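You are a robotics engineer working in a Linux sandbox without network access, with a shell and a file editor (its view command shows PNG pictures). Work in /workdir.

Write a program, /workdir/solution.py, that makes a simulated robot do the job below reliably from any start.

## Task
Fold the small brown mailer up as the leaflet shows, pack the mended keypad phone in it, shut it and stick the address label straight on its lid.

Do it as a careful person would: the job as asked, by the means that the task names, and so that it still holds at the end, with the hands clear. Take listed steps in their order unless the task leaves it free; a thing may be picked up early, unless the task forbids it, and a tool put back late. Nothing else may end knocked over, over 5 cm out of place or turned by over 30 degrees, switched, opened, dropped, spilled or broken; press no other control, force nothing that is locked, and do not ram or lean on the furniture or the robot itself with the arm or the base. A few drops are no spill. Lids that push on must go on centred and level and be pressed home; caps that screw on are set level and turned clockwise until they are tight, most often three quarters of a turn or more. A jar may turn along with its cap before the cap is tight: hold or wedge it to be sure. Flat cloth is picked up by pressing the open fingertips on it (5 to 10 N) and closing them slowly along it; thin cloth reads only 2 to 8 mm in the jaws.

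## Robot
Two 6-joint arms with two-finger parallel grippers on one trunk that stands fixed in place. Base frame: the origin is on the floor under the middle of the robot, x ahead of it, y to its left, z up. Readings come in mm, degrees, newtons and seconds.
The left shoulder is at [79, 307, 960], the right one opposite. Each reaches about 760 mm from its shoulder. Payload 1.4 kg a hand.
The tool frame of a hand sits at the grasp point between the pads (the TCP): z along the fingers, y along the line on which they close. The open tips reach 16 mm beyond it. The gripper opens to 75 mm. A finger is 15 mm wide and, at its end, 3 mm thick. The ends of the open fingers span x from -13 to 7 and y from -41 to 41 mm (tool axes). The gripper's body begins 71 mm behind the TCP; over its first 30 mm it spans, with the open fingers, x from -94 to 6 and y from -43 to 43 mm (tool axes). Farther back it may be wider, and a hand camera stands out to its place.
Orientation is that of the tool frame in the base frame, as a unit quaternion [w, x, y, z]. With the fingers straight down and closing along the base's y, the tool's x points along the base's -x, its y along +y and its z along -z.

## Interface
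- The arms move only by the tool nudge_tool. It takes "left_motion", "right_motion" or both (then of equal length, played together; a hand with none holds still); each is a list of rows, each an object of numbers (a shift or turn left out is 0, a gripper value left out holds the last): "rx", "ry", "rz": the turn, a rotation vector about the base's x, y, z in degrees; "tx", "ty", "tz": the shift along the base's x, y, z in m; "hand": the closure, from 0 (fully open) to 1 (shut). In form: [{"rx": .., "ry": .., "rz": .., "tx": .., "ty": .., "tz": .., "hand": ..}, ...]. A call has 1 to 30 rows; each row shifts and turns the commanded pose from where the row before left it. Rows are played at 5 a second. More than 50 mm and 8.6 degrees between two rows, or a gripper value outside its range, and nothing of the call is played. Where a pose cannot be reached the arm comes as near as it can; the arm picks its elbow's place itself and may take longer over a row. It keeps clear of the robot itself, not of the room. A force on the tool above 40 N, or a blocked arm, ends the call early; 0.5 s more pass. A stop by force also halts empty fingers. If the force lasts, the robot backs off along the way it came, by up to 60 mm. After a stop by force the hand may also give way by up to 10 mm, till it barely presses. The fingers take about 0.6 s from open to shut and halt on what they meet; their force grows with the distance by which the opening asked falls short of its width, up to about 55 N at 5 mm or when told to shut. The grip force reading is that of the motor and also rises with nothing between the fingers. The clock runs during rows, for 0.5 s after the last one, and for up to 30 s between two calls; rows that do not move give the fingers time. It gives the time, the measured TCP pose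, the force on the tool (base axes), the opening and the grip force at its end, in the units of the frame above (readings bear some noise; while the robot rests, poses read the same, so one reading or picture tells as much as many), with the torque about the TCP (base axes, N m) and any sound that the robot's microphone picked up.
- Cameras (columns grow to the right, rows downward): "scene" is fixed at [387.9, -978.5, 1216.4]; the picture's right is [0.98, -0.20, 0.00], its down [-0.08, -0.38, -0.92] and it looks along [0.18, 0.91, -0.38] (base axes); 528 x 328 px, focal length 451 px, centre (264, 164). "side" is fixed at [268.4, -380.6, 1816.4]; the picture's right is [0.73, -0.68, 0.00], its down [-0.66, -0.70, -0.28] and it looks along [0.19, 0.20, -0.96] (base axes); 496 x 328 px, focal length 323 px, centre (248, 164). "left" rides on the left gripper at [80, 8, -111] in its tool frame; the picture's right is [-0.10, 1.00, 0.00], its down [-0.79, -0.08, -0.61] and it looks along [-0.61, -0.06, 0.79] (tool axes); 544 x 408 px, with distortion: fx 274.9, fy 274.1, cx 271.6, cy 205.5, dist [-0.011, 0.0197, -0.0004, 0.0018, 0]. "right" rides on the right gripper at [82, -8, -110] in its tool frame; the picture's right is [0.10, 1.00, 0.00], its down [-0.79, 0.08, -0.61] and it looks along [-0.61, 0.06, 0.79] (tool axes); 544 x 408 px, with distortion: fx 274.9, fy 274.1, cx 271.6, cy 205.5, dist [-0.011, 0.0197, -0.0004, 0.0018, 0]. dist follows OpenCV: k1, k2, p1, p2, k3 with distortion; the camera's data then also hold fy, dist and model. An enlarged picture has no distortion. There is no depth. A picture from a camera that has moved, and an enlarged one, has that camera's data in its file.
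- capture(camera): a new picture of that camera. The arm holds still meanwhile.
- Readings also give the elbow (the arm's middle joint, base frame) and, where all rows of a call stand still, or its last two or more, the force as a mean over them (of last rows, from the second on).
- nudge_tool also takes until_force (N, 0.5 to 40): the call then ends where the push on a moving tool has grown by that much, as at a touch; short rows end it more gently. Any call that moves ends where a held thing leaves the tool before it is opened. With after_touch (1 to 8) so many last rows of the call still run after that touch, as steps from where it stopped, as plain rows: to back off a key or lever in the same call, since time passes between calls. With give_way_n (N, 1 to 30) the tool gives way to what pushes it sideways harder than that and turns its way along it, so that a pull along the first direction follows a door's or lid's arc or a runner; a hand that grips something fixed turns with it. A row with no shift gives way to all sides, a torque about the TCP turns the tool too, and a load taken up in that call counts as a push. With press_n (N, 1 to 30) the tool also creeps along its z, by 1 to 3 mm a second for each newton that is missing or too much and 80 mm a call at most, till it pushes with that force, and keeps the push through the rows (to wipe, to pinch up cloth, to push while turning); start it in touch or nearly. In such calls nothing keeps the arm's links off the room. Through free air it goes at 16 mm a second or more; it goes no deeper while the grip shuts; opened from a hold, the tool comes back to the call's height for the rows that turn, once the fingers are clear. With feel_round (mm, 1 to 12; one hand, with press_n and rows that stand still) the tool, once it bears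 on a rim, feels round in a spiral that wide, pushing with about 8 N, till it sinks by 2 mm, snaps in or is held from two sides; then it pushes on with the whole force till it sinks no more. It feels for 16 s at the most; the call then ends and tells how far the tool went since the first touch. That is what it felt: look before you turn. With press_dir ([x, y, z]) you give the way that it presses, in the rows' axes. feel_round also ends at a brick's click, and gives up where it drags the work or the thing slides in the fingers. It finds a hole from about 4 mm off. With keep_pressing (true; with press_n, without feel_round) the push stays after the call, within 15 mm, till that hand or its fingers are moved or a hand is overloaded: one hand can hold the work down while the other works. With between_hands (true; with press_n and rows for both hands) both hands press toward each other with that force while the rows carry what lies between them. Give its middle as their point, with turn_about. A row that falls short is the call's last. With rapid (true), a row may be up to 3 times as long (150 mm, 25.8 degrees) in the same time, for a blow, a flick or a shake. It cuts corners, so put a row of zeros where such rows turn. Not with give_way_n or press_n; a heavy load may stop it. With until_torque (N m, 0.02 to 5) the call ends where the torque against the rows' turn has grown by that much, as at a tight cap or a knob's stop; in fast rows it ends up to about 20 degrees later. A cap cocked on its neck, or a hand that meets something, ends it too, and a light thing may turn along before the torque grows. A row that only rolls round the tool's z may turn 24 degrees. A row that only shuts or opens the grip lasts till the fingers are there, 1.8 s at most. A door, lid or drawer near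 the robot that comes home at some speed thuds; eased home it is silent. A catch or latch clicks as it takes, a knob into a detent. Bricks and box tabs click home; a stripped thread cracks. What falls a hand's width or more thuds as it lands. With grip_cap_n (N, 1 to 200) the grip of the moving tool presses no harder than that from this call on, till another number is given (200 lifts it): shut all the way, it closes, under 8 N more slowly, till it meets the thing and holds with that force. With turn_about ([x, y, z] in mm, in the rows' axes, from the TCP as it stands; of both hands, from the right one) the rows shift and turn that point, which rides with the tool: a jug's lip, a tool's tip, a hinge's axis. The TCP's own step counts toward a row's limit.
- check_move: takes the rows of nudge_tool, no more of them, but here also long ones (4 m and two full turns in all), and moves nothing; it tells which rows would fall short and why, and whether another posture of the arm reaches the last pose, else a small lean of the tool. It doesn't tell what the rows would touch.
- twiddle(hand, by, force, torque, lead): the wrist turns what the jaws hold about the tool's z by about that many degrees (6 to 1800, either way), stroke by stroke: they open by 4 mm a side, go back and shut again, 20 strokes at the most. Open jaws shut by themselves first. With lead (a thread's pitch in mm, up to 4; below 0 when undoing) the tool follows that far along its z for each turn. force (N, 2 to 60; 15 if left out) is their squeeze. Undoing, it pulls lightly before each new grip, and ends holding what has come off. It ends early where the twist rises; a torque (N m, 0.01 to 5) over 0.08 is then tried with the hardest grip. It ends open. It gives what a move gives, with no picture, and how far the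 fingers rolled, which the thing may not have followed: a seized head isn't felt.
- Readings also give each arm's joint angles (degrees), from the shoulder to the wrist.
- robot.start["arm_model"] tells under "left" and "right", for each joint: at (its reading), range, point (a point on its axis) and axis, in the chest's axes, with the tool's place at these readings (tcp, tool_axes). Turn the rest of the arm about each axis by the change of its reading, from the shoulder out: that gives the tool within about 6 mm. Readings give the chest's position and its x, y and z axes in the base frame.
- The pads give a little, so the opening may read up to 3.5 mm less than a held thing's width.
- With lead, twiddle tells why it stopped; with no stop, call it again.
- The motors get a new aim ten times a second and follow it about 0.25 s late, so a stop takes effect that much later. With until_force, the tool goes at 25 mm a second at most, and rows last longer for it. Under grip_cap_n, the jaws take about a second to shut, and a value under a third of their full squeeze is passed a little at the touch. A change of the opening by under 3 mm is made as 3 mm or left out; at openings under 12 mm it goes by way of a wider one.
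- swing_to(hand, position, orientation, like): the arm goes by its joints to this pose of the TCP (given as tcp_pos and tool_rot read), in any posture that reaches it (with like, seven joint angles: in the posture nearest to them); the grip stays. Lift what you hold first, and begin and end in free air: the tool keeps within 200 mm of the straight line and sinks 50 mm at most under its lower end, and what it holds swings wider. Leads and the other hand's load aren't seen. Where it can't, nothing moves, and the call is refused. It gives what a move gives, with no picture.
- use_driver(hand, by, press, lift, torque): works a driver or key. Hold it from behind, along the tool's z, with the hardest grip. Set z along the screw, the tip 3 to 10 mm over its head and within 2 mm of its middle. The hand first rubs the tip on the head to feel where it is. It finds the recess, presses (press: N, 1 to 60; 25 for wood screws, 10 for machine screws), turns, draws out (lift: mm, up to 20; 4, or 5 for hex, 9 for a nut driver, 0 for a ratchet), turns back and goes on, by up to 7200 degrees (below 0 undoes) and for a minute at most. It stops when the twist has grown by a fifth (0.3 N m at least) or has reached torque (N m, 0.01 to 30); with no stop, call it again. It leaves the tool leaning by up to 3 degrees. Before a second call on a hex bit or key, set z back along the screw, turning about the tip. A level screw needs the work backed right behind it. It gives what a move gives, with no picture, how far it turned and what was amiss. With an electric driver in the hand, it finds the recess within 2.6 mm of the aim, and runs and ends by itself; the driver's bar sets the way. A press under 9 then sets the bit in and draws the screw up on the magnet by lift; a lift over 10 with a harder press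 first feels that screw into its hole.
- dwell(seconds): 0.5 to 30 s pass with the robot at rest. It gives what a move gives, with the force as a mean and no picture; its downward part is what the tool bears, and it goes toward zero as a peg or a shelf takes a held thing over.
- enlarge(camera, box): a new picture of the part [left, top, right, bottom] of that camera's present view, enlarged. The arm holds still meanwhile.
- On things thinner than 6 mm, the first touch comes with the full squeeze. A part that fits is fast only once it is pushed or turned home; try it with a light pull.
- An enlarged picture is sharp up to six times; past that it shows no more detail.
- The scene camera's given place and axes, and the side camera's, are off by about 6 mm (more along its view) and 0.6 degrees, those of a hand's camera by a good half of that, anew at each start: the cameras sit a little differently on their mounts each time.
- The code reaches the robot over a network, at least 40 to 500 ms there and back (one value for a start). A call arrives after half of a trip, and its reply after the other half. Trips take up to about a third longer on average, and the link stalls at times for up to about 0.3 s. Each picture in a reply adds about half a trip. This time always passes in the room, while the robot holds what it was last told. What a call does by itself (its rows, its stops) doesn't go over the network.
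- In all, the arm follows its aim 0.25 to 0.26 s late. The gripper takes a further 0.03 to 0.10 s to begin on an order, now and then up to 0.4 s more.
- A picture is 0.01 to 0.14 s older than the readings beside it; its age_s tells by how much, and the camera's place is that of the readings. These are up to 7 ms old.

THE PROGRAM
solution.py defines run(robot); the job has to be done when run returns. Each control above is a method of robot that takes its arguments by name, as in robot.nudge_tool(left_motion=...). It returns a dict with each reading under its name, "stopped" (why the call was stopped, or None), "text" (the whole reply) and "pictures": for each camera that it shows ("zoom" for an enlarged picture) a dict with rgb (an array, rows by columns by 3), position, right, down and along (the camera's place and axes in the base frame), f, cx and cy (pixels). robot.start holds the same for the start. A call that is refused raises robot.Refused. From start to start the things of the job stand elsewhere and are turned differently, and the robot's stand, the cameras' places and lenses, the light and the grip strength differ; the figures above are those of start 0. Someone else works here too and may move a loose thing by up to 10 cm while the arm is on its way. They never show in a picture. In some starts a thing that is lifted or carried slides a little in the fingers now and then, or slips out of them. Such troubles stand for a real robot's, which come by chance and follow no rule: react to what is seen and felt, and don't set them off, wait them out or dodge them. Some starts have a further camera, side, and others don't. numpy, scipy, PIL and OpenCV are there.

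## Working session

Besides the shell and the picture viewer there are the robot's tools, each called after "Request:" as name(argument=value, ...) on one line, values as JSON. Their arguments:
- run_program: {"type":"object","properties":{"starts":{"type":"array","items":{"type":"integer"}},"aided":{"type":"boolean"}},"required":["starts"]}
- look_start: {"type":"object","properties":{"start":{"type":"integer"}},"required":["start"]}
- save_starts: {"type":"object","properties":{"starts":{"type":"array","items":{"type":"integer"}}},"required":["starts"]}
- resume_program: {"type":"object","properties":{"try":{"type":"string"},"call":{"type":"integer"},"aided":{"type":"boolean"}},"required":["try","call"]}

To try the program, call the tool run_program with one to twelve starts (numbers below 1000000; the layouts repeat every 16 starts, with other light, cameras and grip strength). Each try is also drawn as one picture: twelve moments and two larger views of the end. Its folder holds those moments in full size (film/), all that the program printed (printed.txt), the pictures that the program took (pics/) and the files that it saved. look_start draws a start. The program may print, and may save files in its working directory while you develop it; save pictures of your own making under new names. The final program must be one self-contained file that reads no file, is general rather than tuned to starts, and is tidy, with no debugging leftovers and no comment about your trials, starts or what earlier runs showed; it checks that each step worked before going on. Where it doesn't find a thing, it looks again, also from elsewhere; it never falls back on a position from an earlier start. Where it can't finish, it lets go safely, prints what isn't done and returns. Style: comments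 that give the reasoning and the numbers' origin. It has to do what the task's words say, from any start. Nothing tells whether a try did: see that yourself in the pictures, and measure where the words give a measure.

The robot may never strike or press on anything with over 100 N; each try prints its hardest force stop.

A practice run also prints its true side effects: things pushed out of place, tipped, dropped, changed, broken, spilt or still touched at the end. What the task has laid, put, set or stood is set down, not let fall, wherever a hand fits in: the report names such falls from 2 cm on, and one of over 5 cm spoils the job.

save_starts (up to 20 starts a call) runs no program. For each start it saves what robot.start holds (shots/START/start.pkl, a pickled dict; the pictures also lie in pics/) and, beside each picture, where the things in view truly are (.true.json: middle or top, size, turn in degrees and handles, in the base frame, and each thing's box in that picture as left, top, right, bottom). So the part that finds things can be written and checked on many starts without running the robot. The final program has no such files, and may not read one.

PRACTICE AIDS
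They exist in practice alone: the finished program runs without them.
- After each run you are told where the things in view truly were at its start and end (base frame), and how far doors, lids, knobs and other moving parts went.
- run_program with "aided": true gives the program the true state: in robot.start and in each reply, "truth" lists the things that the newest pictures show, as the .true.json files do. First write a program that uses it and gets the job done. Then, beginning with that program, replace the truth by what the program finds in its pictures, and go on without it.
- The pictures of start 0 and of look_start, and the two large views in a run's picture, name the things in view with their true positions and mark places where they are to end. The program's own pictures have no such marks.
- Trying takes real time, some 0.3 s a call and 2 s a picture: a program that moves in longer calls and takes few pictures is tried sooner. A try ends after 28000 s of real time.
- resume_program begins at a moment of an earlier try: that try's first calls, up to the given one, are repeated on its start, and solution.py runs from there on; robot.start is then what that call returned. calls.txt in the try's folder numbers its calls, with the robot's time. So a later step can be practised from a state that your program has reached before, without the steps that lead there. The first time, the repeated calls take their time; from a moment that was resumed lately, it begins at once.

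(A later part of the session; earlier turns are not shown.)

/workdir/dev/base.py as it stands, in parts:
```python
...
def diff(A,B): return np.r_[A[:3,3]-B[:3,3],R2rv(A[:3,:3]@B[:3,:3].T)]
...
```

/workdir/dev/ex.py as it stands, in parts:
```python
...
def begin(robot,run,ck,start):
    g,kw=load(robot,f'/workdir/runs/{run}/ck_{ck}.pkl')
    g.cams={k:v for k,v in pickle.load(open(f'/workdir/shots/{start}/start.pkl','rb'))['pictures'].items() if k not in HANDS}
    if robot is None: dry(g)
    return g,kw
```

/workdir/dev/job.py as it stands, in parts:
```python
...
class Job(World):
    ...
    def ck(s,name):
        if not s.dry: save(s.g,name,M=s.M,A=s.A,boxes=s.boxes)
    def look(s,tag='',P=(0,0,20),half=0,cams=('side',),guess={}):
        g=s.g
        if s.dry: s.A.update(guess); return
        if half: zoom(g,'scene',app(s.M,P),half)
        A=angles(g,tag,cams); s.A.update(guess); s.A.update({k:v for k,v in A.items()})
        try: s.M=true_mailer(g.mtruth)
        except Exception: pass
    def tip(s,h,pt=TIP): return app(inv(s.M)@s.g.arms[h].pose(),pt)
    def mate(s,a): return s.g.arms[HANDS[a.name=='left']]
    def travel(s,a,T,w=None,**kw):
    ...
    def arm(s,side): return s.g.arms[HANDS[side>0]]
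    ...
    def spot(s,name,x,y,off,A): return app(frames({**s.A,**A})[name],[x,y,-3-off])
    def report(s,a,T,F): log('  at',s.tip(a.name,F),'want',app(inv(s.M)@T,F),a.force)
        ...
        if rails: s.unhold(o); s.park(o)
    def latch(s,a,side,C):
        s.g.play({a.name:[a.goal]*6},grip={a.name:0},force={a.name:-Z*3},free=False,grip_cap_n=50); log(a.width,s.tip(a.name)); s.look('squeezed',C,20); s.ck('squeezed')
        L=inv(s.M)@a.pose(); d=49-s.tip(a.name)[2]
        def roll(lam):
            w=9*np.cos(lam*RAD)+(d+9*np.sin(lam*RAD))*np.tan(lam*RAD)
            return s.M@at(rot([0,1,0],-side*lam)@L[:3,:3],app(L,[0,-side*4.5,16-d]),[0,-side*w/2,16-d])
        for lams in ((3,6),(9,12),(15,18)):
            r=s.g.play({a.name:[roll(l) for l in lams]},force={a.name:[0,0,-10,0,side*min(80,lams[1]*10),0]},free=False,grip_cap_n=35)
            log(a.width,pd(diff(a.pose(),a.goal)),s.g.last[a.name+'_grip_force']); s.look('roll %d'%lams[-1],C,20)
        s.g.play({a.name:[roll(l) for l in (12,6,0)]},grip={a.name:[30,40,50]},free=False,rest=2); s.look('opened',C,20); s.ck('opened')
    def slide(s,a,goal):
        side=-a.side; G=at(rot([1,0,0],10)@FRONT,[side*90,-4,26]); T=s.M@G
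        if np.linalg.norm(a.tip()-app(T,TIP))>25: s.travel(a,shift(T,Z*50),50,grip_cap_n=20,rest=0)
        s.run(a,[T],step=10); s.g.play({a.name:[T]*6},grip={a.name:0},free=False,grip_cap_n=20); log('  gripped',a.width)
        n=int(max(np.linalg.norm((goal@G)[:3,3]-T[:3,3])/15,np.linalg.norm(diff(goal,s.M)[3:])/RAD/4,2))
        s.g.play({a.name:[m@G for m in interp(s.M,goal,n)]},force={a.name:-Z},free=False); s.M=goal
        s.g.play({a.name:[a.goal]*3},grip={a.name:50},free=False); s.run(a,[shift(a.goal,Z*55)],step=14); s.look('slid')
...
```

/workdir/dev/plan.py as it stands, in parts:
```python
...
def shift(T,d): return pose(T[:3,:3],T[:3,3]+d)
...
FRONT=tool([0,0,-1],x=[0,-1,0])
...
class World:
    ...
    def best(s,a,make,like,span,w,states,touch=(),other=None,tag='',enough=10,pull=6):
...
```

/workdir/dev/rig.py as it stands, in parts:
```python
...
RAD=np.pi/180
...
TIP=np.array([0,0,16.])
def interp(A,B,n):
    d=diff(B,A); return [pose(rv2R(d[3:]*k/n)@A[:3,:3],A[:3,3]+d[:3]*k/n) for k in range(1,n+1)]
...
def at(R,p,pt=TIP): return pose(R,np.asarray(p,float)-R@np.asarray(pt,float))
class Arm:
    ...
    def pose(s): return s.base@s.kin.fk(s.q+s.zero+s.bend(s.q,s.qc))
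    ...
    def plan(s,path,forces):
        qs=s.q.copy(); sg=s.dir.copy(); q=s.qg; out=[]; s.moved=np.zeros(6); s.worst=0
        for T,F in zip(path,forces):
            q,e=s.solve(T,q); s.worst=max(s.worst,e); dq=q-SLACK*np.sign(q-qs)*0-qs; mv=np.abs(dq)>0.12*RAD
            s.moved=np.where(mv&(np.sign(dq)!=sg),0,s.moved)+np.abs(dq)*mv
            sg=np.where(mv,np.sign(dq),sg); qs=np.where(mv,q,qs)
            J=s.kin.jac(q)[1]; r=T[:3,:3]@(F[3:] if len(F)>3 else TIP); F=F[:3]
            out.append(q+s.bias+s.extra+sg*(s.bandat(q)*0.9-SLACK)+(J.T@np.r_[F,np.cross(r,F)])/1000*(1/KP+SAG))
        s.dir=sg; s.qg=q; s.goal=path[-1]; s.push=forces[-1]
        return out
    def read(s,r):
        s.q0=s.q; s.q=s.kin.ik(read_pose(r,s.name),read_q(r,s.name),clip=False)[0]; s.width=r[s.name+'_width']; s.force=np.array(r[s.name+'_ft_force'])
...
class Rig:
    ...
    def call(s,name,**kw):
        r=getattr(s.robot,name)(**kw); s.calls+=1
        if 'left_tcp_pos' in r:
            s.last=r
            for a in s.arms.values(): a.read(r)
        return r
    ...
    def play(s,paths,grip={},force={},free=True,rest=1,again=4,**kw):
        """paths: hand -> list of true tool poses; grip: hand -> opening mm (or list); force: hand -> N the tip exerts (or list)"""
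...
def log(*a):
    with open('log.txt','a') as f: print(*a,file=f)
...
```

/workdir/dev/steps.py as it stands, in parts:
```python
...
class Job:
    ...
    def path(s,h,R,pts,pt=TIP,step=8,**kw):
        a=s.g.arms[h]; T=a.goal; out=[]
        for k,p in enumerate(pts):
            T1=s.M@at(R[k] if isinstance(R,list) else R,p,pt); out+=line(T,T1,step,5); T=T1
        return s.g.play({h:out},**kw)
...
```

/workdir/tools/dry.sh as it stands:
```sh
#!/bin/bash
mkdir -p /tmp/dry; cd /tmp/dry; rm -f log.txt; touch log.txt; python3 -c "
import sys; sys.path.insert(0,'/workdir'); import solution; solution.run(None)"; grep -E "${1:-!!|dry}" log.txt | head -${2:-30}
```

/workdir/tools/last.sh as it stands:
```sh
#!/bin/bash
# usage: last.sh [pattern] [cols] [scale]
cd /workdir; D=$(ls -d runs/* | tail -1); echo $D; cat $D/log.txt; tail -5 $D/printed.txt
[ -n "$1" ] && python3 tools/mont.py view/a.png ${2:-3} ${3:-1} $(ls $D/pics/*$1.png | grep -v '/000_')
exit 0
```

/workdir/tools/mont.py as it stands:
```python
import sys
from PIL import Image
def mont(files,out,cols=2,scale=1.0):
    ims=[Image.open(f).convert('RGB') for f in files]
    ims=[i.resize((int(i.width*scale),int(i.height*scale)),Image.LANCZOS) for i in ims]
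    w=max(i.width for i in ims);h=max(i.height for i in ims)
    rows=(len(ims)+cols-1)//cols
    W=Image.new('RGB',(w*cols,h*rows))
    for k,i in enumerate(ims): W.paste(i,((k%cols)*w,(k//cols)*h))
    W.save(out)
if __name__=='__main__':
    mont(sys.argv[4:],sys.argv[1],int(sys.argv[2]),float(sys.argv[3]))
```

```bash
cd /workdir && tools/last.sh zoom 4 0.65 | grep -v plan | sed 's/ | seen.*//' | cut -c1-330
```

```text
runs/052_start10
  follow  -28>-36(1.0N e4 p6 f0.9) -3>5(2.3N e-5 p8 f0.1) 22>30(1.9N e-5 p7 f-0.3) 35>35(1.1N e-1 p8 f-0.2)
   [Rwing #510] ([432.0, 91.0, 741.0], -94.0, 0) Lbear=89 Lin=101 Lout=89 Ltop=77 Rbear=81 Rin=24 Rtop=1 Rwing=-25 back=86 front=89 lid=-7
   [rest #512] ([432.0, 91.0, 741.0], -94.0, 0) Lbear=89 Lin=101 Lout=89 Ltop=77 Lwing=-1 Rfear=90 Rin=24 Rwing=-5 back=87 front=89 lid=-1
== checkpoint wing call 512 t 760.2
  at [155.1   5.2  49.6] want [156.7  -4.   43.7] [-5.3 -1.   2.1]
  guide 1.0:F-0,-0 e4,-2 w-0 | 1.5:F0,0 e0,5 w-0 | 2.0:F1,1 e-1,3 w-0 | 3.0:F1,1 e-3,-1 w1
   [u 3 #520] ([433.0, 91.0, 741.0], -95.0, 0) Lbear=89 Lin=101 Lout=89 Ltop=77 Rbear=90 Rfear=90 Rin=45 Rout=90 Rtop=16 Rwing=-5 back=87 front=89
  guide 3.5:F0,1 e3,-4 w-0 | 4.0:F1,1 e5,-6 w2 | 5.0:F1,0 e2,-6 w0
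   [u 5 #525] ([433.0, 91.0, 741.0], -95.0, 0) Lbear=89 Lin=101 Lout=89 Ltop=77 Rbear=90 Rfear=90 Rin=65 Rout=90 Rtop=23 Rwing=-5 back=87 front=89
  note#526 stopped in row 2 (right hand): the held thing left the tool; the commanded pose is now the measured one
  note#528 stopped in row 2 (right hand): the held thing left the tool; the commanded pose is now the measured one
  guide 5.5:F0,-0 e0,-8 w-1 | 6.0:F-0,-1 e0,-9 w-0 | 6.0:F-1,-2 e1,-9 w-0 | 6.0:F-2,-3 e1,-9 w-0
== checkpoint half call 531 t 782.3
   [before #535] ([434.0, 96.0, 741.0], -94.0, 0) Lin=101 Ltop=77 Rbear=90 Rfear=90 Rin=92 Rout=90 Rtop=22 Rwing=-5 back=87 front=89 lid=-1
  note#536 stopped in row 8 (right hand): the held thing left the tool; the commanded pose is now the measured one
   [upright #539] ([434.0, 108.0, 741.0], -94.0, 0) Lin=101 Ltop=77 Rbear=90 Rfear=90 Rin=135 Rout=90 Rtop=22 Rwing=-5 back=88 front=89 lid=-2
10.6 [90.1  2.2 33.6]
   [squeezed #542] ([433.0, 108.0, 745.0], -94.0, 2) Lin=101 Ltop=77 Rbear=90 Rfear=90 Rin=131 Rout=90 Rtop=34 Rwing=-5 back=88 front=89 lid=-2
== checkpoint squeezed call 542 t 793.7
10.4 [0.2 1.3 0.5 0.4 0.6 0. ] 31.4
   [roll 6 #545] ([433.0, 108.0, 741.0], -93.0, 0) Lin=101 Ltop=77 Rbear=90 Rfear=90 Rin=128 Rout=90 Rtop=42 Rwing=-5 back=88 front=89 lid=-3
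10.7 [ 0.4 -0.3  0.2  0.1  0.9 -0.2] 33.2
   [roll 12 #548] ([434.0, 107.0, 741.0], -93.0, 0) Lin=101 Ltop=77 Rbear=90 Rfear=90 Rin=124 Rout=90 Rtop=52 Rwing=-5 back=88 front=89 lid=-4
11.6 [ 0.3  1.   0.9  1.3  1.1 -0.3] 32.5
   [roll 18 #551] ([434.0, 107.0, 741.0], -92.0, 0) Lin=101 Ltop=77 Rbear=90 Rfear=90 Rin=120 Rout=90 Rtop=59 Rwing=-5 back=88 front=89 lid=-5
   [opened #554] ([436.0, 117.0, 741.0], -90.0, 0) Lin=101 Ltop=77 Rbear=85 Rfear=88 Rin=77 Rout=56 Rtop=28 Rwing=-5 back=88 front=89
== checkpoint opened call 554 t 801.2
```

View /workdir/view/a.png

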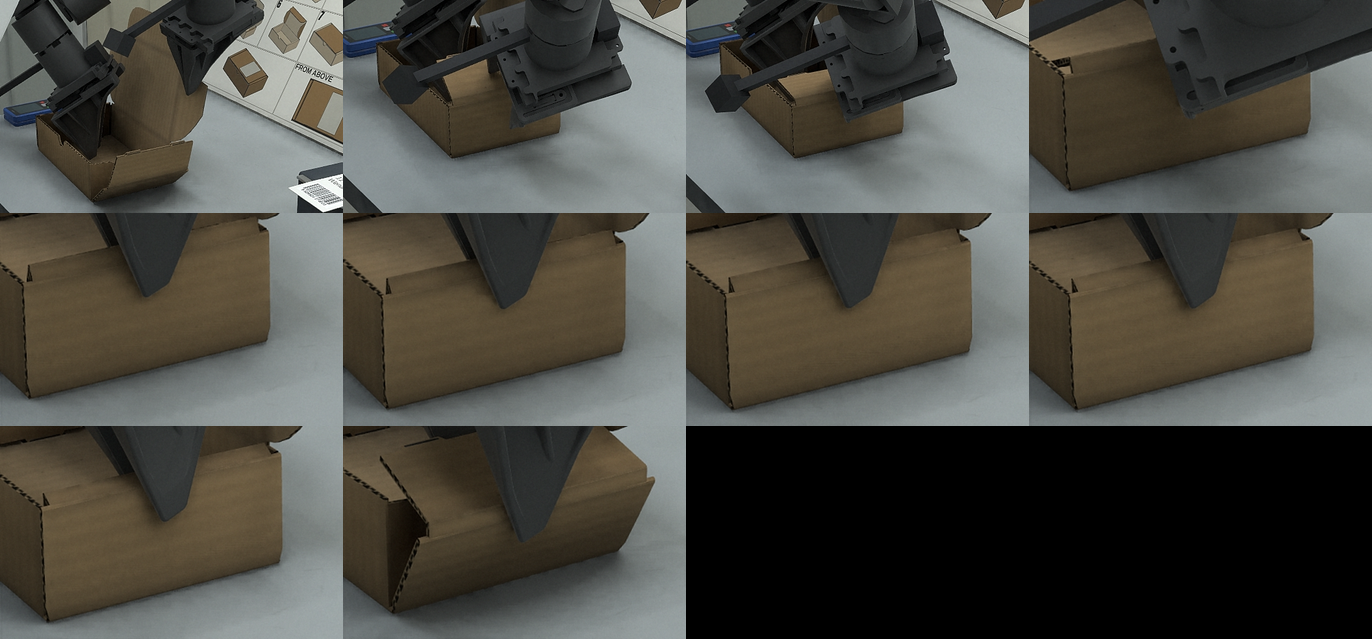

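```bash
cd /workdir && for r in 041 042 043 044 045 046 047 048; do echo "== $r"; grep -hE '^\s+\[' runs/${r}_start10/log.txt | grep -E 'Ltop' | sed -E 's/\(\[.*\) / /; s/ \| seen.*//' | awk '{o=$1" "$2; for(i=3;i<=NF;i++) if($i~/^L(in|out|top)/) o=o" "$i; print o}' | tr '\n' ';' | cut -c1-900; echo; done
```

```text
== 041
[u 4 Lin=33 Lout=80 Ltop=7;[u 5 Lin=35 Lout=90 Ltop=9;[u 6 Lin=45 Lout=91 Ltop=44;[u 7 Lin=47 Lout=78 Ltop=57;[u 8 Lin=36 Lout=53 Ltop=51;[u 9 Lin=36 Lout=46 Ltop=78;[u 10 Lin=21 Lout=38 Ltop=93;[u 12 Lin=5 Ltop=120;[squeezed #374] Lin=5 Ltop=120;[pressed #376] Lin=1 Ltop=123;[free #380] Lin=17 Lout=14 Ltop=72;[end #387] Lin=17 Lout=14 Ltop=72;

== 042
[u 4 Lin=31 Lout=81 Ltop=6;[u 6 Lin=45 Lout=92 Ltop=38;[u 7 Lin=48 Lout=91 Ltop=48;[u 8 Lin=51 Lout=89 Ltop=66;[u 9 Lin=83 Lout=87 Ltop=66;[u 10 Lin=97 Lout=88 Ltop=63;[squeezed #374] Lin=118 Lout=90 Ltop=60;[pressed #376] Lin=118 Lout=90 Ltop=60;[free #380] Lin=68 Lout=51 Ltop=34;[end #387] Lin=68 Lout=51 Ltop=34;

== 043
[u 6 Lin=48 Lout=93 Ltop=30;[unheld #347] Lin=50 Lout=91 Ltop=29;[u 8 Lin=65 Lout=84 Ltop=57;[press12 #358] Lin=76 Lout=87 Ltop=61;[press22 #361] Lin=76 Lout=87 Ltop=63;[roll9 #364] Lin=105 Lout=88 Ltop=55;[roll9.5 #367] Lin=120 Lout=90 Ltop=52;[roll10 #370] Lin=120 Lout=90 Ltop=57;[squeeze #373] Lin=120 Lout=90 Ltop=58;[free #377] Lin=107 Lout=88 Ltop=48;[end #383] Lin=107 Lout=88 Ltop=47;

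== 044
[over #359] Lin=69 Lout=86 Ltop=58;[ears pressed Lin=70 Lout=86 Ltop=57;[u 8 Lin=85 Lout=88 Ltop=53;[u 9 Lin=99 Lout=88 Ltop=49;[u 10 Lin=120 Lout=90 Ltop=53;[squeezed #381] Lin=121 Lout=90 Ltop=56;[opened #384] Lin=70 Lout=52 Ltop=32;[end #392] Lin=70 Lout=52 Ltop=32;

== 045
[over #359] Lin=67 Lout=84 Ltop=57;[ears pressed Lin=68 Lout=84 Ltop=60;[u 8 Lin=71 Lout=88 Ltop=69;[u 9 Lin=81 Lout=88 Ltop=75;[u 10 Lin=96 Lout=90 Ltop=73;[squeezed #380] Lin=96 Lout=90 Ltop=73;[opened #383] Lin=73 Lout=84 Ltop=61;[end #391] Lin=55 Lout=51 Ltop=45;

== 046
[cap35 #384] Lin=99 Lout=90 Ltop=71;[cap200 #388] Lin=108 Lout=90 Ltop=71;[down12 #392] Lin=108 Lout=90 Ltop=71;[down25 #396] Lin=108 Lout=90 Ltop=71;[up #400] Lin=108 Lout=90 Ltop=71;[open #404] Lin=87 Lout=87 Ltop=64;[open #408] Lin=63 Lout=51 Ltop=45;

== 047
[u 5 Lout=15 Ltop=1;[u 7 Lout=11 Ltop=1;

== 048
[roll 6 Lin=102 Lout=90 Ltop=78;[roll 12 Lin=103 Lout=90 Ltop=77;[roll 18 Lin=101 Lout=90 Ltop=78;[roll 24 Lin=101 Lout=90 Ltop=79;[opened #416] Lin=101 Lout=89 Ltop=78;
```

```bash
cd /workdir && cat > solution.py <<'EOF'
import sys; sys.path.insert(0,'/workdir/dev')
from job import *
def run(robot):
    g,kw=begin(robot,'052_start10','squeezed',10); s=j=Job(g,**kw); a=g.right; side=1; C=(90,0,25)
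    L=inv(s.M)@a.pose(); d=49-s.tip(a.name)[2]
    def roll(lam):
        w=9*np.cos(lam*RAD)+(d+9*np.sin(lam*RAD))*np.tan(lam*RAD)
        return s.M@at(rot([0,1,0],-side*lam)@L[:3,:3],app(L,[0,-side*4.5,16-d]),[0,-side*w/2,16-d])
    for lams in ((3,6,9,12),(15,18,21),(24,27),(30,33),(36,39)):
        r=s.g.play({a.name:[roll(l) for l in lams]},force={a.name:[0,0,-12,0,side*min(80,lams[-1]*10),0]},free=False,grip_cap_n=40)
        log(a.width,pd(diff(a.pose(),a.goal)),s.g.last[a.name+'_grip_force']); s.look('roll %d'%lams[-1],C,20)
        if 'click' in r.get('text',''): break
    l=lams[-1]
    s.g.play({a.name:[roll(l*f) for f in (.8,.6,.3,0)]},grip={a.name:[30,40,50]},free=False,rest=2); s.look('opened',C,20); s.ck('opened')
EOF
tools/dry.sh 'plan|!!|room|aim|want|dry'
```

```text
  !! right short by 16Traceback (most recent call last):
  File "<string>", line 2, in <module>
    import sys; sys.path.insert(0,'/workdir'); import solution; solution.run(None)
                                                                ~~~~~~~~~~~~^^^^^^
  File "/workdir/solution.py", line 10, in run
    r=s.g.play({a.name:[roll(l) for l in lams]},force={a.name:[0,0,-12,0,side*min(80,lams[-1]*10),0]},free=False,grip_cap_n=40)
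  File "/workdir/dev/rig.py", line 84, in play
    if a.worst>2: log('  !! %s short by %.0f'%(h,a.worst)); assert a.worst<15
                                                                   ^^^^^^^^^^
AssertionError
```

Request:
resume_program(try="052_start10", call=542, aided=true)

```text
start 10: the program crashed; ended at 800 s after 9 calls; force stops 0; side effects: post box right side is still touched; post box right inner is still touched; post box lid is still touched; picture: runs/053_start10/film.png
truly, at the start (base frame, mm): small brown mailer middle [401.0, 29.0, 741.0], turned -82.0 degrees; mended keypad phone middle [525.0, 246.0, 748.0], turned -43.0 degrees; small brown mailer inside top [405.0, 29.0, 743.0], turned -82.0 degrees; address label middle [524.0, -251.0, 815.0], turned -97.0 degrees; small brown mailer left inner wall middle [376.0, 199.0, 741.0], turned to 0.0 degrees (shut 90.0, open 0.0); small brown mailer left wall top middle [380.0, 172.0, 741.0], turned to 0.0 degrees (shut 90.0, open 0.0); label feeder middle [562.0, -256.0, 777.0], turned -97.0 degrees; small brown mailer left front ear middle [309.0, 130.0, 741.0], turned to -0.0 degrees (shut 90.0, open 0.0); small brown mailer left outer wall middle [384.0, 145.0, 741.0], turned to 0.0 degrees (shut 90.0, open 0.0); small brown mailer right inner wall middle [425.0, -141.0, 741.0], turned to 0.0 degrees (shut 90.0, open 0.0); small brown mailer right front ear middle [341.0, -94.0, 741.0], turned to -0.0 degrees (shut 90.0, open 0.0); small brown mailer right wall top middle [421.0, -115.0, 741.0], turned to 0.0 degrees (shut 90.0, open 0.0); small brown mailer left back ear middle [461.0, 151.0, 741.0], turned to 0.0 degrees (shut 90.0, open 0.0)
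truly, at the end (base frame, mm): small brown mailer middle [444.0, 128.0, 741.0], turned -91.0 degrees; mended keypad phone middle [448.0, 310.0, 748.0], turned 0.0 degrees; small brown mailer inside top [448.0, 127.0, 743.0], turned -91.0 degrees; address label middle [524.0, -251.0, 815.0], turned -97.0 degrees; small brown mailer right wall top middle [442.0, 38.0, 791.0], turned to 63.0 degrees (shut 90.0, open 0.0); small brown mailer right inner wall middle [442.0, 41.0, 769.0], turned to 116.6 degrees (shut 90.0, open 0.0); small brown mailer right outer wall middle [442.0, 34.0, 766.0], turned to 90.5 degrees (shut 90.0, open 0.0); small brown mailer right front ear middle [411.0, 38.0, 764.0], turned to 89.9 degrees (shut 90.0, open 0.0); small brown mailer right back ear middle [473.0, 37.0, 765.0], turned to 90.0 degrees (shut 90.0, open 0.0); small brown mailer right lid wing middle [505.0, 27.0, 843.0], turned to -5.2 degrees (shut 90.0, open 0.0); small brown mailer front wall middle [390.0, 129.0, 765.0], turned to 90.0 degrees (shut 90.0, open 0.0); small brown mailer back wall middle [499.0, 126.0, 766.0], turned to 88.3 degrees (shut 90.0, open 0.0); small brown mailer lid middle [506.0, 126.0, 842.0], turned to -5.5 degrees (shut 90.0, open 0.0); small brown mailer tuck flap middle [515.0, 126.0, 914.0], turned to -0.9 degrees (shut 90.0, open 0.0); small brown mailer left inner wall middle [446.0, 214.0, 767.0], turned to 101.5 degrees (shut 90.0, open 0.0); small brown mailer left wall top middle [446.0, 218.0, 790.0], turned to 77.4 degrees (shut 90.0, open 0.0)
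truly, parts that move: small brown mailer left inner wall turns from 90 (shut) to 0 (open) degrees: 0 at the start, 0 to 101.5 on the way, 101.5 at the end; small brown mailer left wall top turns from 90 (shut) to 0 (open) degrees: 0 at the start, 0 to 77.5 on the way, 77.4 at the end; small brown mailer left front ear turns from 90 (shut) to 0 (open) degrees: -0 at the start, -0 to 89.5 on the way, 89.5 at the end; small brown mailer left outer wall turns from 90 (shut) to 0 (open) degrees: 0 at the start, 0 to 89.5 on the way, 89.5 at the end; small brown mailer right inner wall turns from 90 (shut) to 0 (open) degrees: 0 at the start, 0 to 135.2 on the way, 116.6 at the end; small brown mailer right front ear turns from 90 (shut) to 0 (open) degrees: -0 at the start, -0 to 90.4 on the way, 89.9 at the end; small brown mailer right wall top turns from 90 (shut) to 0 (open) degrees: 0 at the start, 0 to 63 on the way, 63 at the end; small brown mailer left back ear turns from 90 (shut) to 0 (open) degrees: 0 at the start, 0 to 0 on the way, 0 at the end
Traceback (most recent call last):
  File "solution.py", line 10, in run
    r=s.g.play({a.name:[roll(l) for l in lams]},force={a.name:[0,0,-12,0,side*min(80,lams[-1]*10),0]},free=False,grip_cap_n=40)
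  File "/workdir/dev/rig.py", line 84, in play
    if a.worst>2: log('  !! %s short by %.0f'%(h,a.worst)); assert a.worst<15
                                                                   ^^^^^^^^^^
AssertionError
```

```bash
cd /workdir && tools/last.sh zoom 3 0.65 | grep -v plan | sed 's/ | seen.*//' | cut -c1-330
```

```text
runs/053_start10
10.6 [ 1.  -0.4  0.3 -0.5  0.2  0.2] 47.1
   [roll 12 #545] ([433.0, 108.0, 741.0], -93.0, 0) Lin=101 Ltop=77 Rbear=90 Rfear=90 Rin=124 Rout=90 Rtop=52 Rwing=-5 back=88 front=89 lid=-3
11.8 [ 4.6  6.7  0.8  3.1  0.8 -0.4] 51.5
   [roll 21 #548] ([438.0, 114.0, 741.0], -92.0, 0) Lin=101 Ltop=77 Rbear=90 Rfear=90 Rin=119 Rout=90 Rtop=60 Rwing=-5 back=88 front=90 lid=-5
12.8 [ 7.3 16.5  4.3  6.9  0.1 -0.4] 51.8
   [roll 27 #551] ([444.0, 128.0, 741.0], -91.0, 0) Lin=101 Ltop=77 Rbear=90 Rfear=89 Rin=116 Rout=90 Rtop=63 Rwing=-5 back=88 front=90 lid=-5
  !! right short by 23
    r=s.g.play({a.name:[roll(l) for l in lams]},force={a.name:[0,0,-12,0,side*min(80,lams[-1]*10),0]},free=False,grip_cap_n=40)
  File "/workdir/dev/rig.py", line 84, in play
    if a.worst>2: log('  !! %s short by %.0f'%(h,a.worst)); assert a.worst<15
                                                                   ^^^^^^^^^^
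AssertionError
```

```bash
cd /workdir && grep -lE 'pinched.*(Lin|Rin)=' runs/*/log.txt; for r in 024 025; do echo == $r; grep -E 'closed|tilt|pinched|aim' runs/${r}_start10/log.txt | sed -E 's/\(\[.*\) / /; s/ \| seen.*//' | cut -c1-170 | tail -28; done; grep -n "pinch(" runs/025_start10/*.py | head
```

```text
runs/024_start10/log.txt
== 024
  aim 51 [62. 60. 58. 56. 54. 52. 50. 48.]
  tilt inner [-0.8 59.7 -2. ] outer [-0.5 15.6 20.9] w 49.7 [-3.7  5.5 23.2] 6.5
   [pinched #84]  Lin=48 Ltop=4
  closed inner [-0.4 66.8 -0.3] outer [-0.3 -1.2 -2.9] w 68.0 [ 0.7  0.1 11.9] 4.6
  aim 38 [65. 63. 62. 60. 58. 56. 54. 52.]
  tilt inner [-0.1 59.7 -1.1] outer [-0.2 12.2 24.8] w 54.1 [-3.6 -6.2 23.2] 5.0
   [pinched #94]  Lin=20 Rin=28 Rtop=10
  closed inner [ 0.4 67.2 -0.4] outer [ 0.3 -0.6 -2.8] w 67.8 [-1.6 -1.2  7.3] 4.5
  aim 47 [65. 63. 61. 59. 57. 55. 53. 51.]
  tilt inner [ 0.7 61.  -1.6] outer [ 0.4 14.4 23. ] w 52.7 [-3.6 -6.9 23.5] 7.0
   [pinched #103]  Lin=20 Rin=39 Rtop=8
  closed inner [-0.7 69.6 -0.3] outer [-0.9 -0.5 -2.8] w 70.2 [-5.6 -1.6  7.8] 3.7
  aim 55 [67. 65. 62. 60. 58. 55. 53. 51.]
  tilt inner [-0.4 63.6 -1.6] outer [-0.7 17.3 23.4] w 52.7 [-4.2 -5.8 22.3] 6.2
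   [pinched #112]  Lin=20 Rin=54 Rtop=4
  closed inner [ 2.9 61.3  0.1] outer [ 2.9 -1.4 -2.3] w 62.7 [-0.8  0.3 10.9] 6.4
  aim 35 [60. 58. 56. 55. 53. 51. 50. 48.]
  tilt inner [ 2.  58.6 -1.8] outer [ 1.7 15.9 20. ] w 47.9 [-8.1 -2.5 22.3] 0.0
   [pinched #121]  Lin=20 Rin=24 front=7
  closed inner [ 0.5 61.7  0. ] outer [ 0.7 -0.7 -2.5] w 62.5 [-3.2 -3.4  9.4] 3.8
  aim 42 [59. 57. 56. 54. 52. 50. 49. 47.]
  tilt inner [ 1.2 55.6 -1.8] outer [ 1.3 12.5 20.7] w 48.6 [-9.8 -2.6 22.9] 8.0
   [pinched #130]  Lin=20 Rin=23 front=40
  closed inner [ 2.4 63.   0.2] outer [ 3.1  1.2 -2.4] w 61.9 [-6.  -4.   9.5] 3.3
  aim 52 [58. 56. 54. 52. 50. 49. 47. 45.]
  tilt inner [ 2.3 57.2 -1.9] outer [ 2.6 15.4 19.3] w 46.9 [-8.8 -2.5 21.9] 6.6
   [pinched #139]  Lin=20 Rin=23 front=49
== checkpoint pinched call 142 t 205.1
== 025
```

```bash
cd /workdir && cat >> dev/job.py <<'EOF'
    def exact(s,a,pt=TIP,tol=1.3,n=4):
        es=[]
        for _ in range(n+1):
            e=np.linalg.norm(s.g.err(a.name,pt)); es.append(e)
            if e<tol or s.dry or len(es)>n: break
            d=a.qg-SLACK*a.dir-a.q; a.bias+=np.where(d*a.dir>0,d,0)*.9
            s.g.play({a.name:[a.goal]},free=False,rest=0)
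        log('  exact',np.array(es))
    def crease_top(s,side,Y=-4,r=8):
        a=s.arm(side); o=s.mate(a); S='R' if side>0 else 'L'; b=[s.A[S+n] for n in ('out','top','in')]; X=np.array([side,0,0.]); C=(side*90,0,40)
        # out, top, in, stand-off, force
        K=np.array([[*b,14,0],[*b,5,0],[65,b[1]+3,b[2]+2,1,1],[90,b[1]+8,b[2]+5,1,3],[90,25,35,1,7],[90,50,33,1,9],[90,75,30,1,11],[90,92,28,1,13]],float)
        def key(u,x):
            k=[np.interp(u,np.arange(len(K)),c) for c in K.T]; A={S+'out':k[0],S+'top':k[1],S+'in':k[2]}; th=np.radians(min(k[0]+k[1]+k[2]/2,155))
            return at(rot([0,1,0],side*42)@rot([1,0,0],x[0])@rot(Z,side*x[1])@FRONT,s.spot(S+'in',side*(148+r),Y,k[3],A)),A,k[4]*np.array([-side*np.sin(th),0,np.cos(th)])
        us=np.arange(len(K)); T,x=s.best(a,lambda x:np.array([[key(u,v)[0] for u in us] for v in x]),[5,0],[20,10],0,[{**s.A,**key(u,(0,0))[1]} for u in us],(S+'in',S+'top',S+'out'),tag='top')
        out=s.M[:3,:3]@X; R=s.M[:3,:3]; M=s.M
        s.travel(a,shift(T[0],out*15+Z*20),0,grip_cap_n=20,rest=0); s.run(a,T[:2],step=10,free=True); s.exact(a); s.report(a,T[1],TIP)
        hold=o.push
        for u in range(2,8):
            ks=[key(v,x) for v in (u-.5,u)]
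            s.g.play({a.name:[M@k[0] for k in ks],o.name:[o.goal]},force={a.name:[R@k[2] for k in ks],o.name:[hold-R@k[2]*[.6,.6,0] for k in ks]},free=False); s.report(a,T[u],TIP); s.look('u %d'%u,C,25); s.M=M
        s.g.call('dwell',seconds=4)
        s.g.play({a.name:[M@key(u,x)[0] for u in (5,4,3,2.5,2,1.5,0)],o.name:[o.goal]},force={o.name:hold},free=False); s.run(a,[shift(a.goal,out*15+Z*25)],step=14); s.look('rest',C,40,guess={S+'out':50,S+'top':50,S+'in':22})
EOF
cat > solution.py <<'EOF'
import sys; sys.path.insert(0,'/workdir/dev')
from job import *
def run(robot):
    g,kw=begin(robot,'052_start10','wing',10); j=Job(g,**kw)
    j.crease_top(1); j.ck('top')
EOF
tools/dry.sh 'plan|!!|room|aim|want|dry'
```

```text
  plan top right [16  0] {'Rwing': 10, 'Rin': 12, 'Rfear': 18}
  at [145.4  -3.5  38.2] want [144.3  -4.   38.4] [0. 0. 0.]
  at [118.8  -3.3  56.3] want [117.6  -4.   56.7] [0. 0. 0.]
  at [90.  -2.9 61.6] want [88.9 -4.  61.3] [0. 0. 0.]
  at [85.3 -2.9 59.9] want [84.4 -4.  59. ] [0. 0. 0.]
  at [79.8 -3.1 57. ] want [80.  -4.  54.5] [0. 0. 0.]
  at [77.2 -2.8 51.8] want [77.9 -4.  48.7] [0. 0. 0.]
  at [76.8 -2.6 48.2] want [77.8 -4.  44.4] [0. 0. 0.]
```

Request:
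resume_program(try="052_start10", call=512, aided=true)

```text
start 10: the program ran to its end; ended at 788 s after 29 calls; force stops 0; side effects: post box is still touched; picture: runs/054_start10/film.png
truly, at the start (base frame, mm): small brown mailer middle [401.0, 29.0, 741.0], turned -82.0 degrees; mended keypad phone middle [525.0, 246.0, 748.0], turned -43.0 degrees; small brown mailer inside top [405.0, 29.0, 743.0], turned -82.0 degrees; address label middle [524.0, -251.0, 815.0], turned -97.0 degrees; small brown mailer left inner wall middle [376.0, 199.0, 741.0], turned to 0.0 degrees (shut 90.0, open 0.0); small brown mailer left wall top middle [380.0, 172.0, 741.0], turned to 0.0 degrees (shut 90.0, open 0.0); label feeder middle [562.0, -256.0, 777.0], turned -97.0 degrees; small brown mailer left front ear middle [309.0, 130.0, 741.0], turned to -0.0 degrees (shut 90.0, open 0.0); small brown mailer left outer wall middle [384.0, 145.0, 741.0], turned to 0.0 degrees (shut 90.0, open 0.0); small brown mailer right inner wall middle [425.0, -141.0, 741.0], turned to 0.0 degrees (shut 90.0, open 0.0); small brown mailer right front ear middle [341.0, -94.0, 741.0], turned to -0.0 degrees (shut 90.0, open 0.0); small brown mailer right wall top middle [421.0, -115.0, 741.0], turned to 0.0 degrees (shut 90.0, open 0.0); small brown mailer left back ear middle [461.0, 151.0, 741.0], turned to 0.0 degrees (shut 90.0, open 0.0)
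truly, at the end (base frame, mm): small brown mailer middle [433.0, 91.0, 741.0], turned -95.0 degrees; mended keypad phone middle [448.0, 310.0, 748.0], turned 0.0 degrees; small brown mailer inside top [437.0, 91.0, 743.0], turned -95.0 degrees; address label middle [524.0, -251.0, 815.0], turned -97.0 degrees; small brown mailer left inner wall middle [440.0, 177.0, 767.0], turned to 101.5 degrees (shut 90.0, open 0.0); small brown mailer right inner wall middle [423.0, -33.0, 800.0], turned to 39.1 degrees (shut 90.0, open 0.0); small brown mailer right wall top middle [422.0, -41.0, 775.0], turned to 34.6 degrees (shut 90.0, open 0.0); small brown mailer left outer wall middle [440.0, 184.0, 766.0], turned to 89.5 degrees (shut 90.0, open 0.0); small brown mailer front wall middle [379.0, 95.0, 765.0], turned to 89.8 degrees (shut 90.0, open 0.0); small brown mailer left front ear middle [409.0, 183.0, 764.0], turned to 89.5 degrees (shut 90.0, open 0.0); small brown mailer left wall top middle [440.0, 181.0, 790.0], turned to 77.4 degrees (shut 90.0, open 0.0); small brown mailer left back ear middle [471.0, 178.0, 765.0], turned to 89.5 degrees (shut 90.0, open 0.0); small brown mailer back wall middle [487.0, 87.0, 766.0], turned to 87.7 degrees (shut 90.0, open 0.0); small brown mailer right outer wall middle [424.0, -21.0, 756.0], turned to 38.1 degrees (shut 90.0, open 0.0); small brown mailer right front ear middle [395.0, 3.0, 764.0], turned to 88.9 degrees (shut 90.0, open 0.0); small brown mailer right back ear middle [457.0, -4.0, 765.0], turned to 82.1 degrees (shut 90.0, open 0.0)
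truly, parts that move: small brown mailer left inner wall turns from 90 (shut) to 0 (open) degrees: 0 at the start, 0 to 101.5 on the way, 101.5 at the end; small brown mailer left wall top turns from 90 (shut) to 0 (open) degrees: 0 at the start, 0 to 77.5 on the way, 77.4 at the end; small brown mailer left front ear turns from 90 (shut) to 0 (open) degrees: -0 at the start, -0 to 89.5 on the way, 89.5 at the end; small brown mailer left outer wall turns from 90 (shut) to 0 (open) degrees: 0 at the start, 0 to 89.5 on the way, 89.5 at the end; small brown mailer right inner wall turns from 90 (shut) to 0 (open) degrees: 0 at the start, 0 to 72 on the way, 39.1 at the end; small brown mailer right front ear turns from 90 (shut) to 0 (open) degrees: -0 at the start, -0 to 90.4 on the way, 88.9 at the end; small brown mailer right wall top turns from 90 (shut) to 0 (open) degrees: 0 at the start, 0 to 64.1 on the way, 34.6 at the end; small brown mailer left back ear turns from 90 (shut) to 0 (open) degrees: 0 at the start, 0 to 89.5 on the way, 89.5 at the end
```

```bash
cd /workdir && tools/last.sh zoom 4 0.65 | grep -v plan | sed 's/ | seen.*//; s/ L[a-z]*=[0-9-]*//g' | cut -c1-330
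```

```text
runs/054_start10
  exact [1.9 2.7 3.  2.3 1. ]
  at [143.6  -3.4  38.8] want [144.3  -4.   38.4] [-2.3  0.2 -1.8]
  at [112.7  -6.9  56.3] want [117.6  -4.   56.7] [ 0.1  0.2 -3.4]
   [u 2 #521] ([433.0, 91.0, 741.0], -95.0, 0) Rbear=87 Rfear=90 Rin=24 Rout=70 Rtop=1 Rwing=-5 back=87 front=89
  at [82.7 -5.4 68.8] want [88.9 -4.  61.3] [-4.5 -4.7  2.9]
   [u 3 #524] ([433.0, 91.0, 741.0], -95.0, 0) Rbear=90 Rfear=90 Rin=34 Rout=90 Rtop=6 Rwing=-5 back=87 front=89
  at [77.5 -5.5 64.1] want [84.4 -4.  59. ] [-4.3 -6.2  4. ]
   [u 4 #527] ([433.0, 91.0, 741.0], -95.0, 0) Rbear=90 Rfear=90 Rin=47 Rout=90 Rtop=13 back=87 front=89
  at [72.7 -5.9 55.5] want [80.  -4.  54.5] [-2.4 -2.9  6.9]
   [u 5 #530] ([433.0, 91.0, 741.0], -95.0, 0) Rbear=90 Rfear=90 Rin=59 Rout=90 Rtop=30 back=87 front=89
  at [ 73.1 -10.4  40.4] want [77.9 -4.  48.7] [ 1.7 -0.1  5.3]
   [u 6 #533] ([433.0, 91.0, 741.0], -95.0, 0) Rbear=88 Rfear=90 Rin=67 Rout=82 Rtop=64 back=87 front=89
  at [ 70.9 -11.5  37.3] want [77.8 -4.  44.4] [-3.1 -0.9  7.8]
   [u 7 #536] ([433.0, 91.0, 741.0], -95.0, 0) Rbear=88 Rfear=88 Rin=72 Rout=82 Rtop=62 back=87 front=89
   [rest #541] ([433.0, 91.0, 741.0], -95.0, 0) Rbear=82 Rfear=88 Rin=39 Rout=38 Rtop=34 back=87 front=89
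== checkpoint top call 541 t 787.4
```

```bash
cd /workdir && cat > solution.py <<'EOF'
import sys; sys.path.insert(0,'/workdir/dev')
from job import *
def run(robot):
    g,kw=begin(robot,'052_start10','squeezed',10); s=j=Job(g,**kw); a=g.right; side=1; C=(90,0,25)
    def roll(lam,z,tilt=30):
        d=(46.5-z)/np.cos(0); w=9*np.cos(lam*RAD)+(d+9*np.sin(lam*RAD))*np.tan(lam*RAD); R=rot([1,0,0],tilt)@FRONT
        p=np.array([side*94.5,-4,z])+R@[0,0,-d/np.cos(tilt*RAD)]
        return s.M@at(rot([0,1,0],-side*lam)@R,p,[0,-side*w/2,16-d/np.cos(tilt*RAD)]),w
    z=s.tip(a.name)[2]
    for n in range(4):
        z1=max(z-8,18)
        s.g.play({a.name:[roll(l,v)[0] for l,v in ((12*(n>0),z-2),(6*(n>0),z-4),(0,z1),(0,z1))]},force={a.name:[0,0,-14]},free=False,grip_cap_n=7); log(a.width,s.tip(a.name)); s.look('light',C,25)
        z=s.tip(a.name)[2]
        s.g.play({a.name:[roll(0,z)[0]]*4},force={a.name:[0,0,-8]},free=False,grip_cap_n=50); log(a.width,s.tip(a.name)); s.look('firm',C,25); z=s.tip(a.name)[2]
        r=s.g.play({a.name:[roll(l,z)[0] for l in (4,8,12,16,18)]},force={a.name:[0,0,-14,0,side*60,0]},free=False)
        log(a.width,pd(diff(a.pose(),a.goal)),s.g.last[a.name+'_grip_force']); s.look('rolled',C,25)
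        if 'click' in r.get('text',''): break
    s.g.play({a.name:[roll(l,z)[0] for l in (12,6,0)]},grip={a.name:[30,40,50]},free=False,rest=2); s.look('opened',C,20); s.ck('opened')
EOF
tools/dry.sh 'plan|!!|room|aim|want|dry'
```

```text
(no output)
```

Request:
resume_program(try="052_start10", call=542, aided=true)

```text
start 10: the program crashed; ended at 825 s after 39 calls; force stops 0; side effects: post box is still touched; post box right side is still touched; post box right inner is still touched; picture: runs/055_start10/film.png
truly, at the start (base frame, mm): small brown mailer middle [401.0, 29.0, 741.0], turned -82.0 degrees; mended keypad phone middle [525.0, 246.0, 748.0], turned -43.0 degrees; small brown mailer inside top [405.0, 29.0, 743.0], turned -82.0 degrees; address label middle [524.0, -251.0, 815.0], turned -97.0 degrees; small brown mailer left inner wall middle [376.0, 199.0, 741.0], turned to 0.0 degrees (shut 90.0, open 0.0); small brown mailer left wall top middle [380.0, 172.0, 741.0], turned to 0.0 degrees (shut 90.0, open 0.0); label feeder middle [562.0, -256.0, 777.0], turned -97.0 degrees; small brown mailer left front ear middle [309.0, 130.0, 741.0], turned to -0.0 degrees (shut 90.0, open 0.0); small brown mailer left outer wall middle [384.0, 145.0, 741.0], turned to 0.0 degrees (shut 90.0, open 0.0); small brown mailer right inner wall middle [425.0, -141.0, 741.0], turned to 0.0 degrees (shut 90.0, open 0.0); small brown mailer right front ear middle [341.0, -94.0, 741.0], turned to -0.0 degrees (shut 90.0, open 0.0); small brown mailer right wall top middle [421.0, -115.0, 741.0], turned to 0.0 degrees (shut 90.0, open 0.0); small brown mailer left back ear middle [461.0, 151.0, 741.0], turned to 0.0 degrees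 (shut 90.0, open 0.0)
truly, at the end (base frame, mm): small brown mailer middle [450.0, 194.0, 741.0], turned -98.0 degrees; mended keypad phone middle [449.0, 316.0, 748.0], turned -5.0 degrees; small brown mailer inside top [454.0, 194.0, 743.0], turned -98.0 degrees; address label middle [524.0, -251.0, 815.0], turned -97.0 degrees; small brown mailer right outer wall middle [437.0, 102.0, 766.0], turned to 90.6 degrees (shut 90.0, open 0.0); small brown mailer right inner wall middle [438.0, 108.0, 769.0], turned to 119.0 degrees (shut 90.0, open 0.0); small brown mailer right front ear middle [407.0, 110.0, 764.0], turned to 89.9 degrees (shut 90.0, open 0.0); small brown mailer right wall top middle [437.0, 105.0, 791.0], turned to 60.5 degrees (shut 90.0, open 0.0); small brown mailer front wall middle [397.0, 202.0, 765.0], turned to 90.1 degrees (shut 90.0, open 0.0); small brown mailer right lid wing middle [494.0, 88.0, 843.0], turned to -5.1 degrees (shut 90.0, open 0.0); small brown mailer back wall middle [504.0, 186.0, 766.0], turned to 88.6 degrees (shut 90.0, open 0.0); small brown mailer lid middle [506.0, 186.0, 842.0], turned to -0.5 degrees (shut 90.0, open 0.0); small brown mailer left inner wall middle [462.0, 280.0, 767.0], turned to 101.5 degrees (shut 90.0, open 0.0); small brown mailer left wall top middle [463.0, 284.0, 790.0], turned to 77.4 degrees (shut 90.0, open 0.0); small brown mailer left outer wall middle [463.0, 287.0, 766.0], turned to 89.6 degrees (shut 90.0, open 0.0); small brown mailer tuck flap middle [509.0, 186.0, 915.0], turned to -0.9 degrees (shut 90.0, open 0.0)
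truly, parts that move: small brown mailer left inner wall turns from 90 (shut) to 0 (open) degrees: 0 at the start, 0 to 101.5 on the way, 101.5 at the end; small brown mailer left wall top turns from 90 (shut) to 0 (open) degrees: 0 at the start, 0 to 77.4 on the way, 77.4 at the end; small brown mailer left front ear turns from 90 (shut) to 0 (open) degrees: -0 at the start, -0 to -0 on the way, -0 at the end; small brown mailer left outer wall turns from 90 (shut) to 0 (open) degrees: 0 at the start, 0 to 89.6 on the way, 89.6 at the end; small brown mailer right inner wall turns from 90 (shut) to 0 (open) degrees: 0 at the start, 0 to 131.9 on the way, 119 at the end; small brown mailer right front ear turns from 90 (shut) to 0 (open) degrees: -0 at the start, -0 to 90.3 on the way, 89.9 at the end; small brown mailer right wall top turns from 90 (shut) to 0 (open) degrees: 0 at the start, 0 to 69.1 on the way, 60.5 at the end; small brown mailer left back ear turns from 90 (shut) to 0 (open) degrees: 0 at the start, 0 to 89.5 on the way, 89.5 at the end
Traceback (most recent call last):
  File "solution.py", line 18, in run
    s.g.play({a.name:[roll(l,z)[0] for l in (12,6,0)]},grip={a.name:[30,40,50]},free=False,rest=2); s.look('opened',C,20); s.ck('opened')
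    ~~~~~~~~^^^^^^^^^^^^^^^^^^^^^^^^^^^^^^^^^^^^^^^^^^^^^^^^^^^^^^^^^^^^^^^^^^^^^^^^^^^^^^^^^^^^^^
  File "/workdir/dev/rig.py", line 84, in play
    if a.worst>2: log('  !! %s short by %.0f'%(h,a.worst)); assert a.worst<15
                                                                   ^^^^^^^^^^
AssertionError
```

```bash
cd /workdir && tools/last.sh zoom 4 0.65 | grep -v plan | sed 's/ | seen.*//; s/ L[a-z]*=[0-9-]*//g' | cut -c1-330
```

```text
runs/055_start10
12.2 [88.8  0.6 25.7]
   [light #545] ([433.0, 108.0, 741.0], -94.0, 0) Rfear=90 Rin=127 Rout=90 Rtop=41 Rwing=-5 back=88 front=89 lid=-1
8.3 [91.5 -1.4 23. ]
   [firm #548] ([431.0, 107.0, 742.0], -94.0, 1) Rfear=90 Rin=124 Rout=90 Rtop=54 Rwing=-5 back=88 front=89 lid=-1
12.1 [ 8.3 21.1  1.9  7.4  0.7 -0.9] 52.5
   [rolled #551] ([434.0, 127.0, 741.0], -94.0, 0) Rfear=89 Rin=110 Rout=90 Rtop=69 Rwing=-5 back=88 front=90 lid=-1
  note#552 stopped in row 6 (right hand): the held thing left the tool; the commanded pose is now the measured one
8.6 [ 97.4 -14.    2.1]
   [light #555] ([426.0, 122.0, 741.0], -94.0, 0) Rfear=89 Rin=117 Rout=90 Rtop=62 Rwing=-5 back=88 front=90
8.6 [92.3 -6.7  2.1]
   [firm #558] ([426.0, 122.0, 742.0], -94.0, 1) Rfear=89 Rin=117 Rout=90 Rtop=62 Rwing=-5 back=88 front=90
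12.1 [ 4.6 29.8  2.9  9.5  2.6 -1.9] 51.8
   [rolled #561] ([435.0, 149.0, 742.0], -95.0, 0) Rfear=89 Rin=117 Rout=90 Rtop=62 Rwing=-5 back=88 front=90
  note#562 stopped in row 6 (right hand): the held thing left the tool; the commanded pose is now the measured one
9.1 [ 96.2 -10.3   1.6]
   [light #565] ([432.0, 145.0, 741.0], -95.0, 0) Rfear=89 Rin=118 Rout=90 Rtop=61 Rwing=-5 back=88 front=90
8.3 [91.7 -7.2  2.4]
   [firm #568] ([432.0, 145.0, 743.0], -95.0, 1) Rfear=89 Rin=118 Rout=90 Rtop=60 Rwing=-5 back=88 front=90
11.7 [ 5.  29.7  3.4 10.   2.5 -2. ] 52.3
   [rolled #571] ([441.0, 171.0, 742.0], -96.0, 0) Rfear=89 Rin=117 Rout=90 Rtop=62 Rwing=-5 back=88 front=90
  note#572 stopped in row 6 (right hand): the held thing left the tool; the commanded pose is now the measured one
8.7 [ 96.4 -11.2   1.5]
   [light #575] ([439.0, 167.0, 741.0], -97.0, 0) Rfear=89 Rin=118 Rout=90 Rtop=60 Rwing=-5 back=88 front=90
8.7 [91.5 -6.4  1.7]
   [firm #578] ([439.0, 167.0, 742.0], -97.0, 0) Rfear=89 Rin=118 Rout=90 Rtop=60 Rwing=-5 back=88 front=90
11.3 [ 6.1 30.9  1.3 10.3  1.3 -2.2] 52.2
   [rolled #581] ([450.0, 194.0, 741.0], -98.0, 0) Rfear=89 Rin=119 Rout=90 Rtop=60 Rwing=-5 back=88 front=90
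  !! right short by 302
    ~~~~~~~~^^^^^^^^^^^^^^^^^^^^^^^^^^^^^^^^^^^^^^^^^^^^^^^^^^^^^^^^^^^^^^^^^^^^^^^^^^^^^^^^^^^^^^
  File "/workdir/dev/rig.py", line 84, in play
    if a.worst>2: log('  !! %s short by %.0f'%(h,a.worst)); assert a.worst<15
                                                                   ^^^^^^^^^^
AssertionError
```

```bash
cd /workdir && python3 - <<'EOF'
import re
p='dev/rig.py'; t=open(p).read()
t=t.replace("J=s.kin.jac(q)[1]; r=T[:3,:3]@(F[3:] if len(F)>3 else TIP); F=F[:3]","J=s.kin.jac(q)[1]; r=T[:3,:3]@(F[3:6] if len(F)>3 else TIP); tq=F[6:9] if len(F)>6 else 0; F=F[:3]")
t=t.replace("np.r_[F,np.cross(r,F)])/1000","np.r_[F,np.cross(r,F)+tq])/1000")
open(p,'w').write(t)
p='dev/job.py'; t=open(p).read()
i=t.index("    def latch("); k=t.index("    def slide(")
t=t[:i]+'''    def latch(s,a,side,C,tilt=30,deep=20):
        R=s.M[:3,:3]; R0=rot([1,0,0],tilt)@FRONT; play=lambda Ts,F,**kw:s.g.play({a.name:Ts},force={a.name:F},free=False,**kw)
        p=s.tip(a.name); N=3
        for n in range(5):
            play([s.M@at(R0,[p[0],p[1],deep])]*(1+3*(n==0)),-Z*N,grip={a.name:0},grip_cap_n=7); z=s.tip(a.name)[2]; log('  down',N,z,a.width)
            if z<deep+4: break
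            N+=min(3,.3*(z-deep))
        s.look('light',C,25); play([a.pose()]*4,-Z*8,grip_cap_n=50); log(a.width,s.tip(a.name)); s.look('firm',C,25); s.ck('firm')
        T0=a.pose(); d=(46.5-s.tip(a.name)[2])/np.cos(tilt*RAD); axis=R@[0,-side,0]; pivot=app(T0,[0,-side*4.5,16-d])
        def roll(lam):
            w=9*np.cos(lam*RAD)+(d+9*np.sin(lam*RAD))*np.tan(lam*RAD); return at(rot(axis,lam)@T0[:3,:3],pivot,[0,-side*w/2,16-d])
        tq=0; lam=0
        for want in (4,8,12,16,20,22):
            tq=max(tq,600); r=play([roll((lam+want)/2),roll(want)],[0,0,-16,*TIP,*(axis*tq)],grip_cap_n=35); lam=want
            got=diff(a.pose(),T0)[3:]@axis/RAD; log(want,got,int(tq),a.width,pd(diff(a.pose(),a.goal)),s.g.last[a.name+'_grip_force']); s.look('roll %d'%want,C,20)
            if 'click' in r.get('text',''): break
            tq=np.clip(tq+(want-got)*150,0,2400)
        s.g.play({a.name:[roll(lam*f) for f in (.6,.3,0)]},grip={a.name:[30,40,50]},free=False,rest=2); s.look('opened',C,20); s.ck('opened')
'''+t[k:]
open(p,'w').write(t)
EOF
cat > solution.py <<'EOF'
import sys; sys.path.insert(0,'/workdir/dev')
from job import *
def run(robot):
    g,kw=begin(robot,'052_start10','squeezed',10); s=j=Job(g,**kw); a=g.right; side=1; C=(90,0,25)
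    j.latch(a,side,C)
EOF
tools/dry.sh 'plan|!!|room|aim|want|dry'
```

```text
(no output)
```

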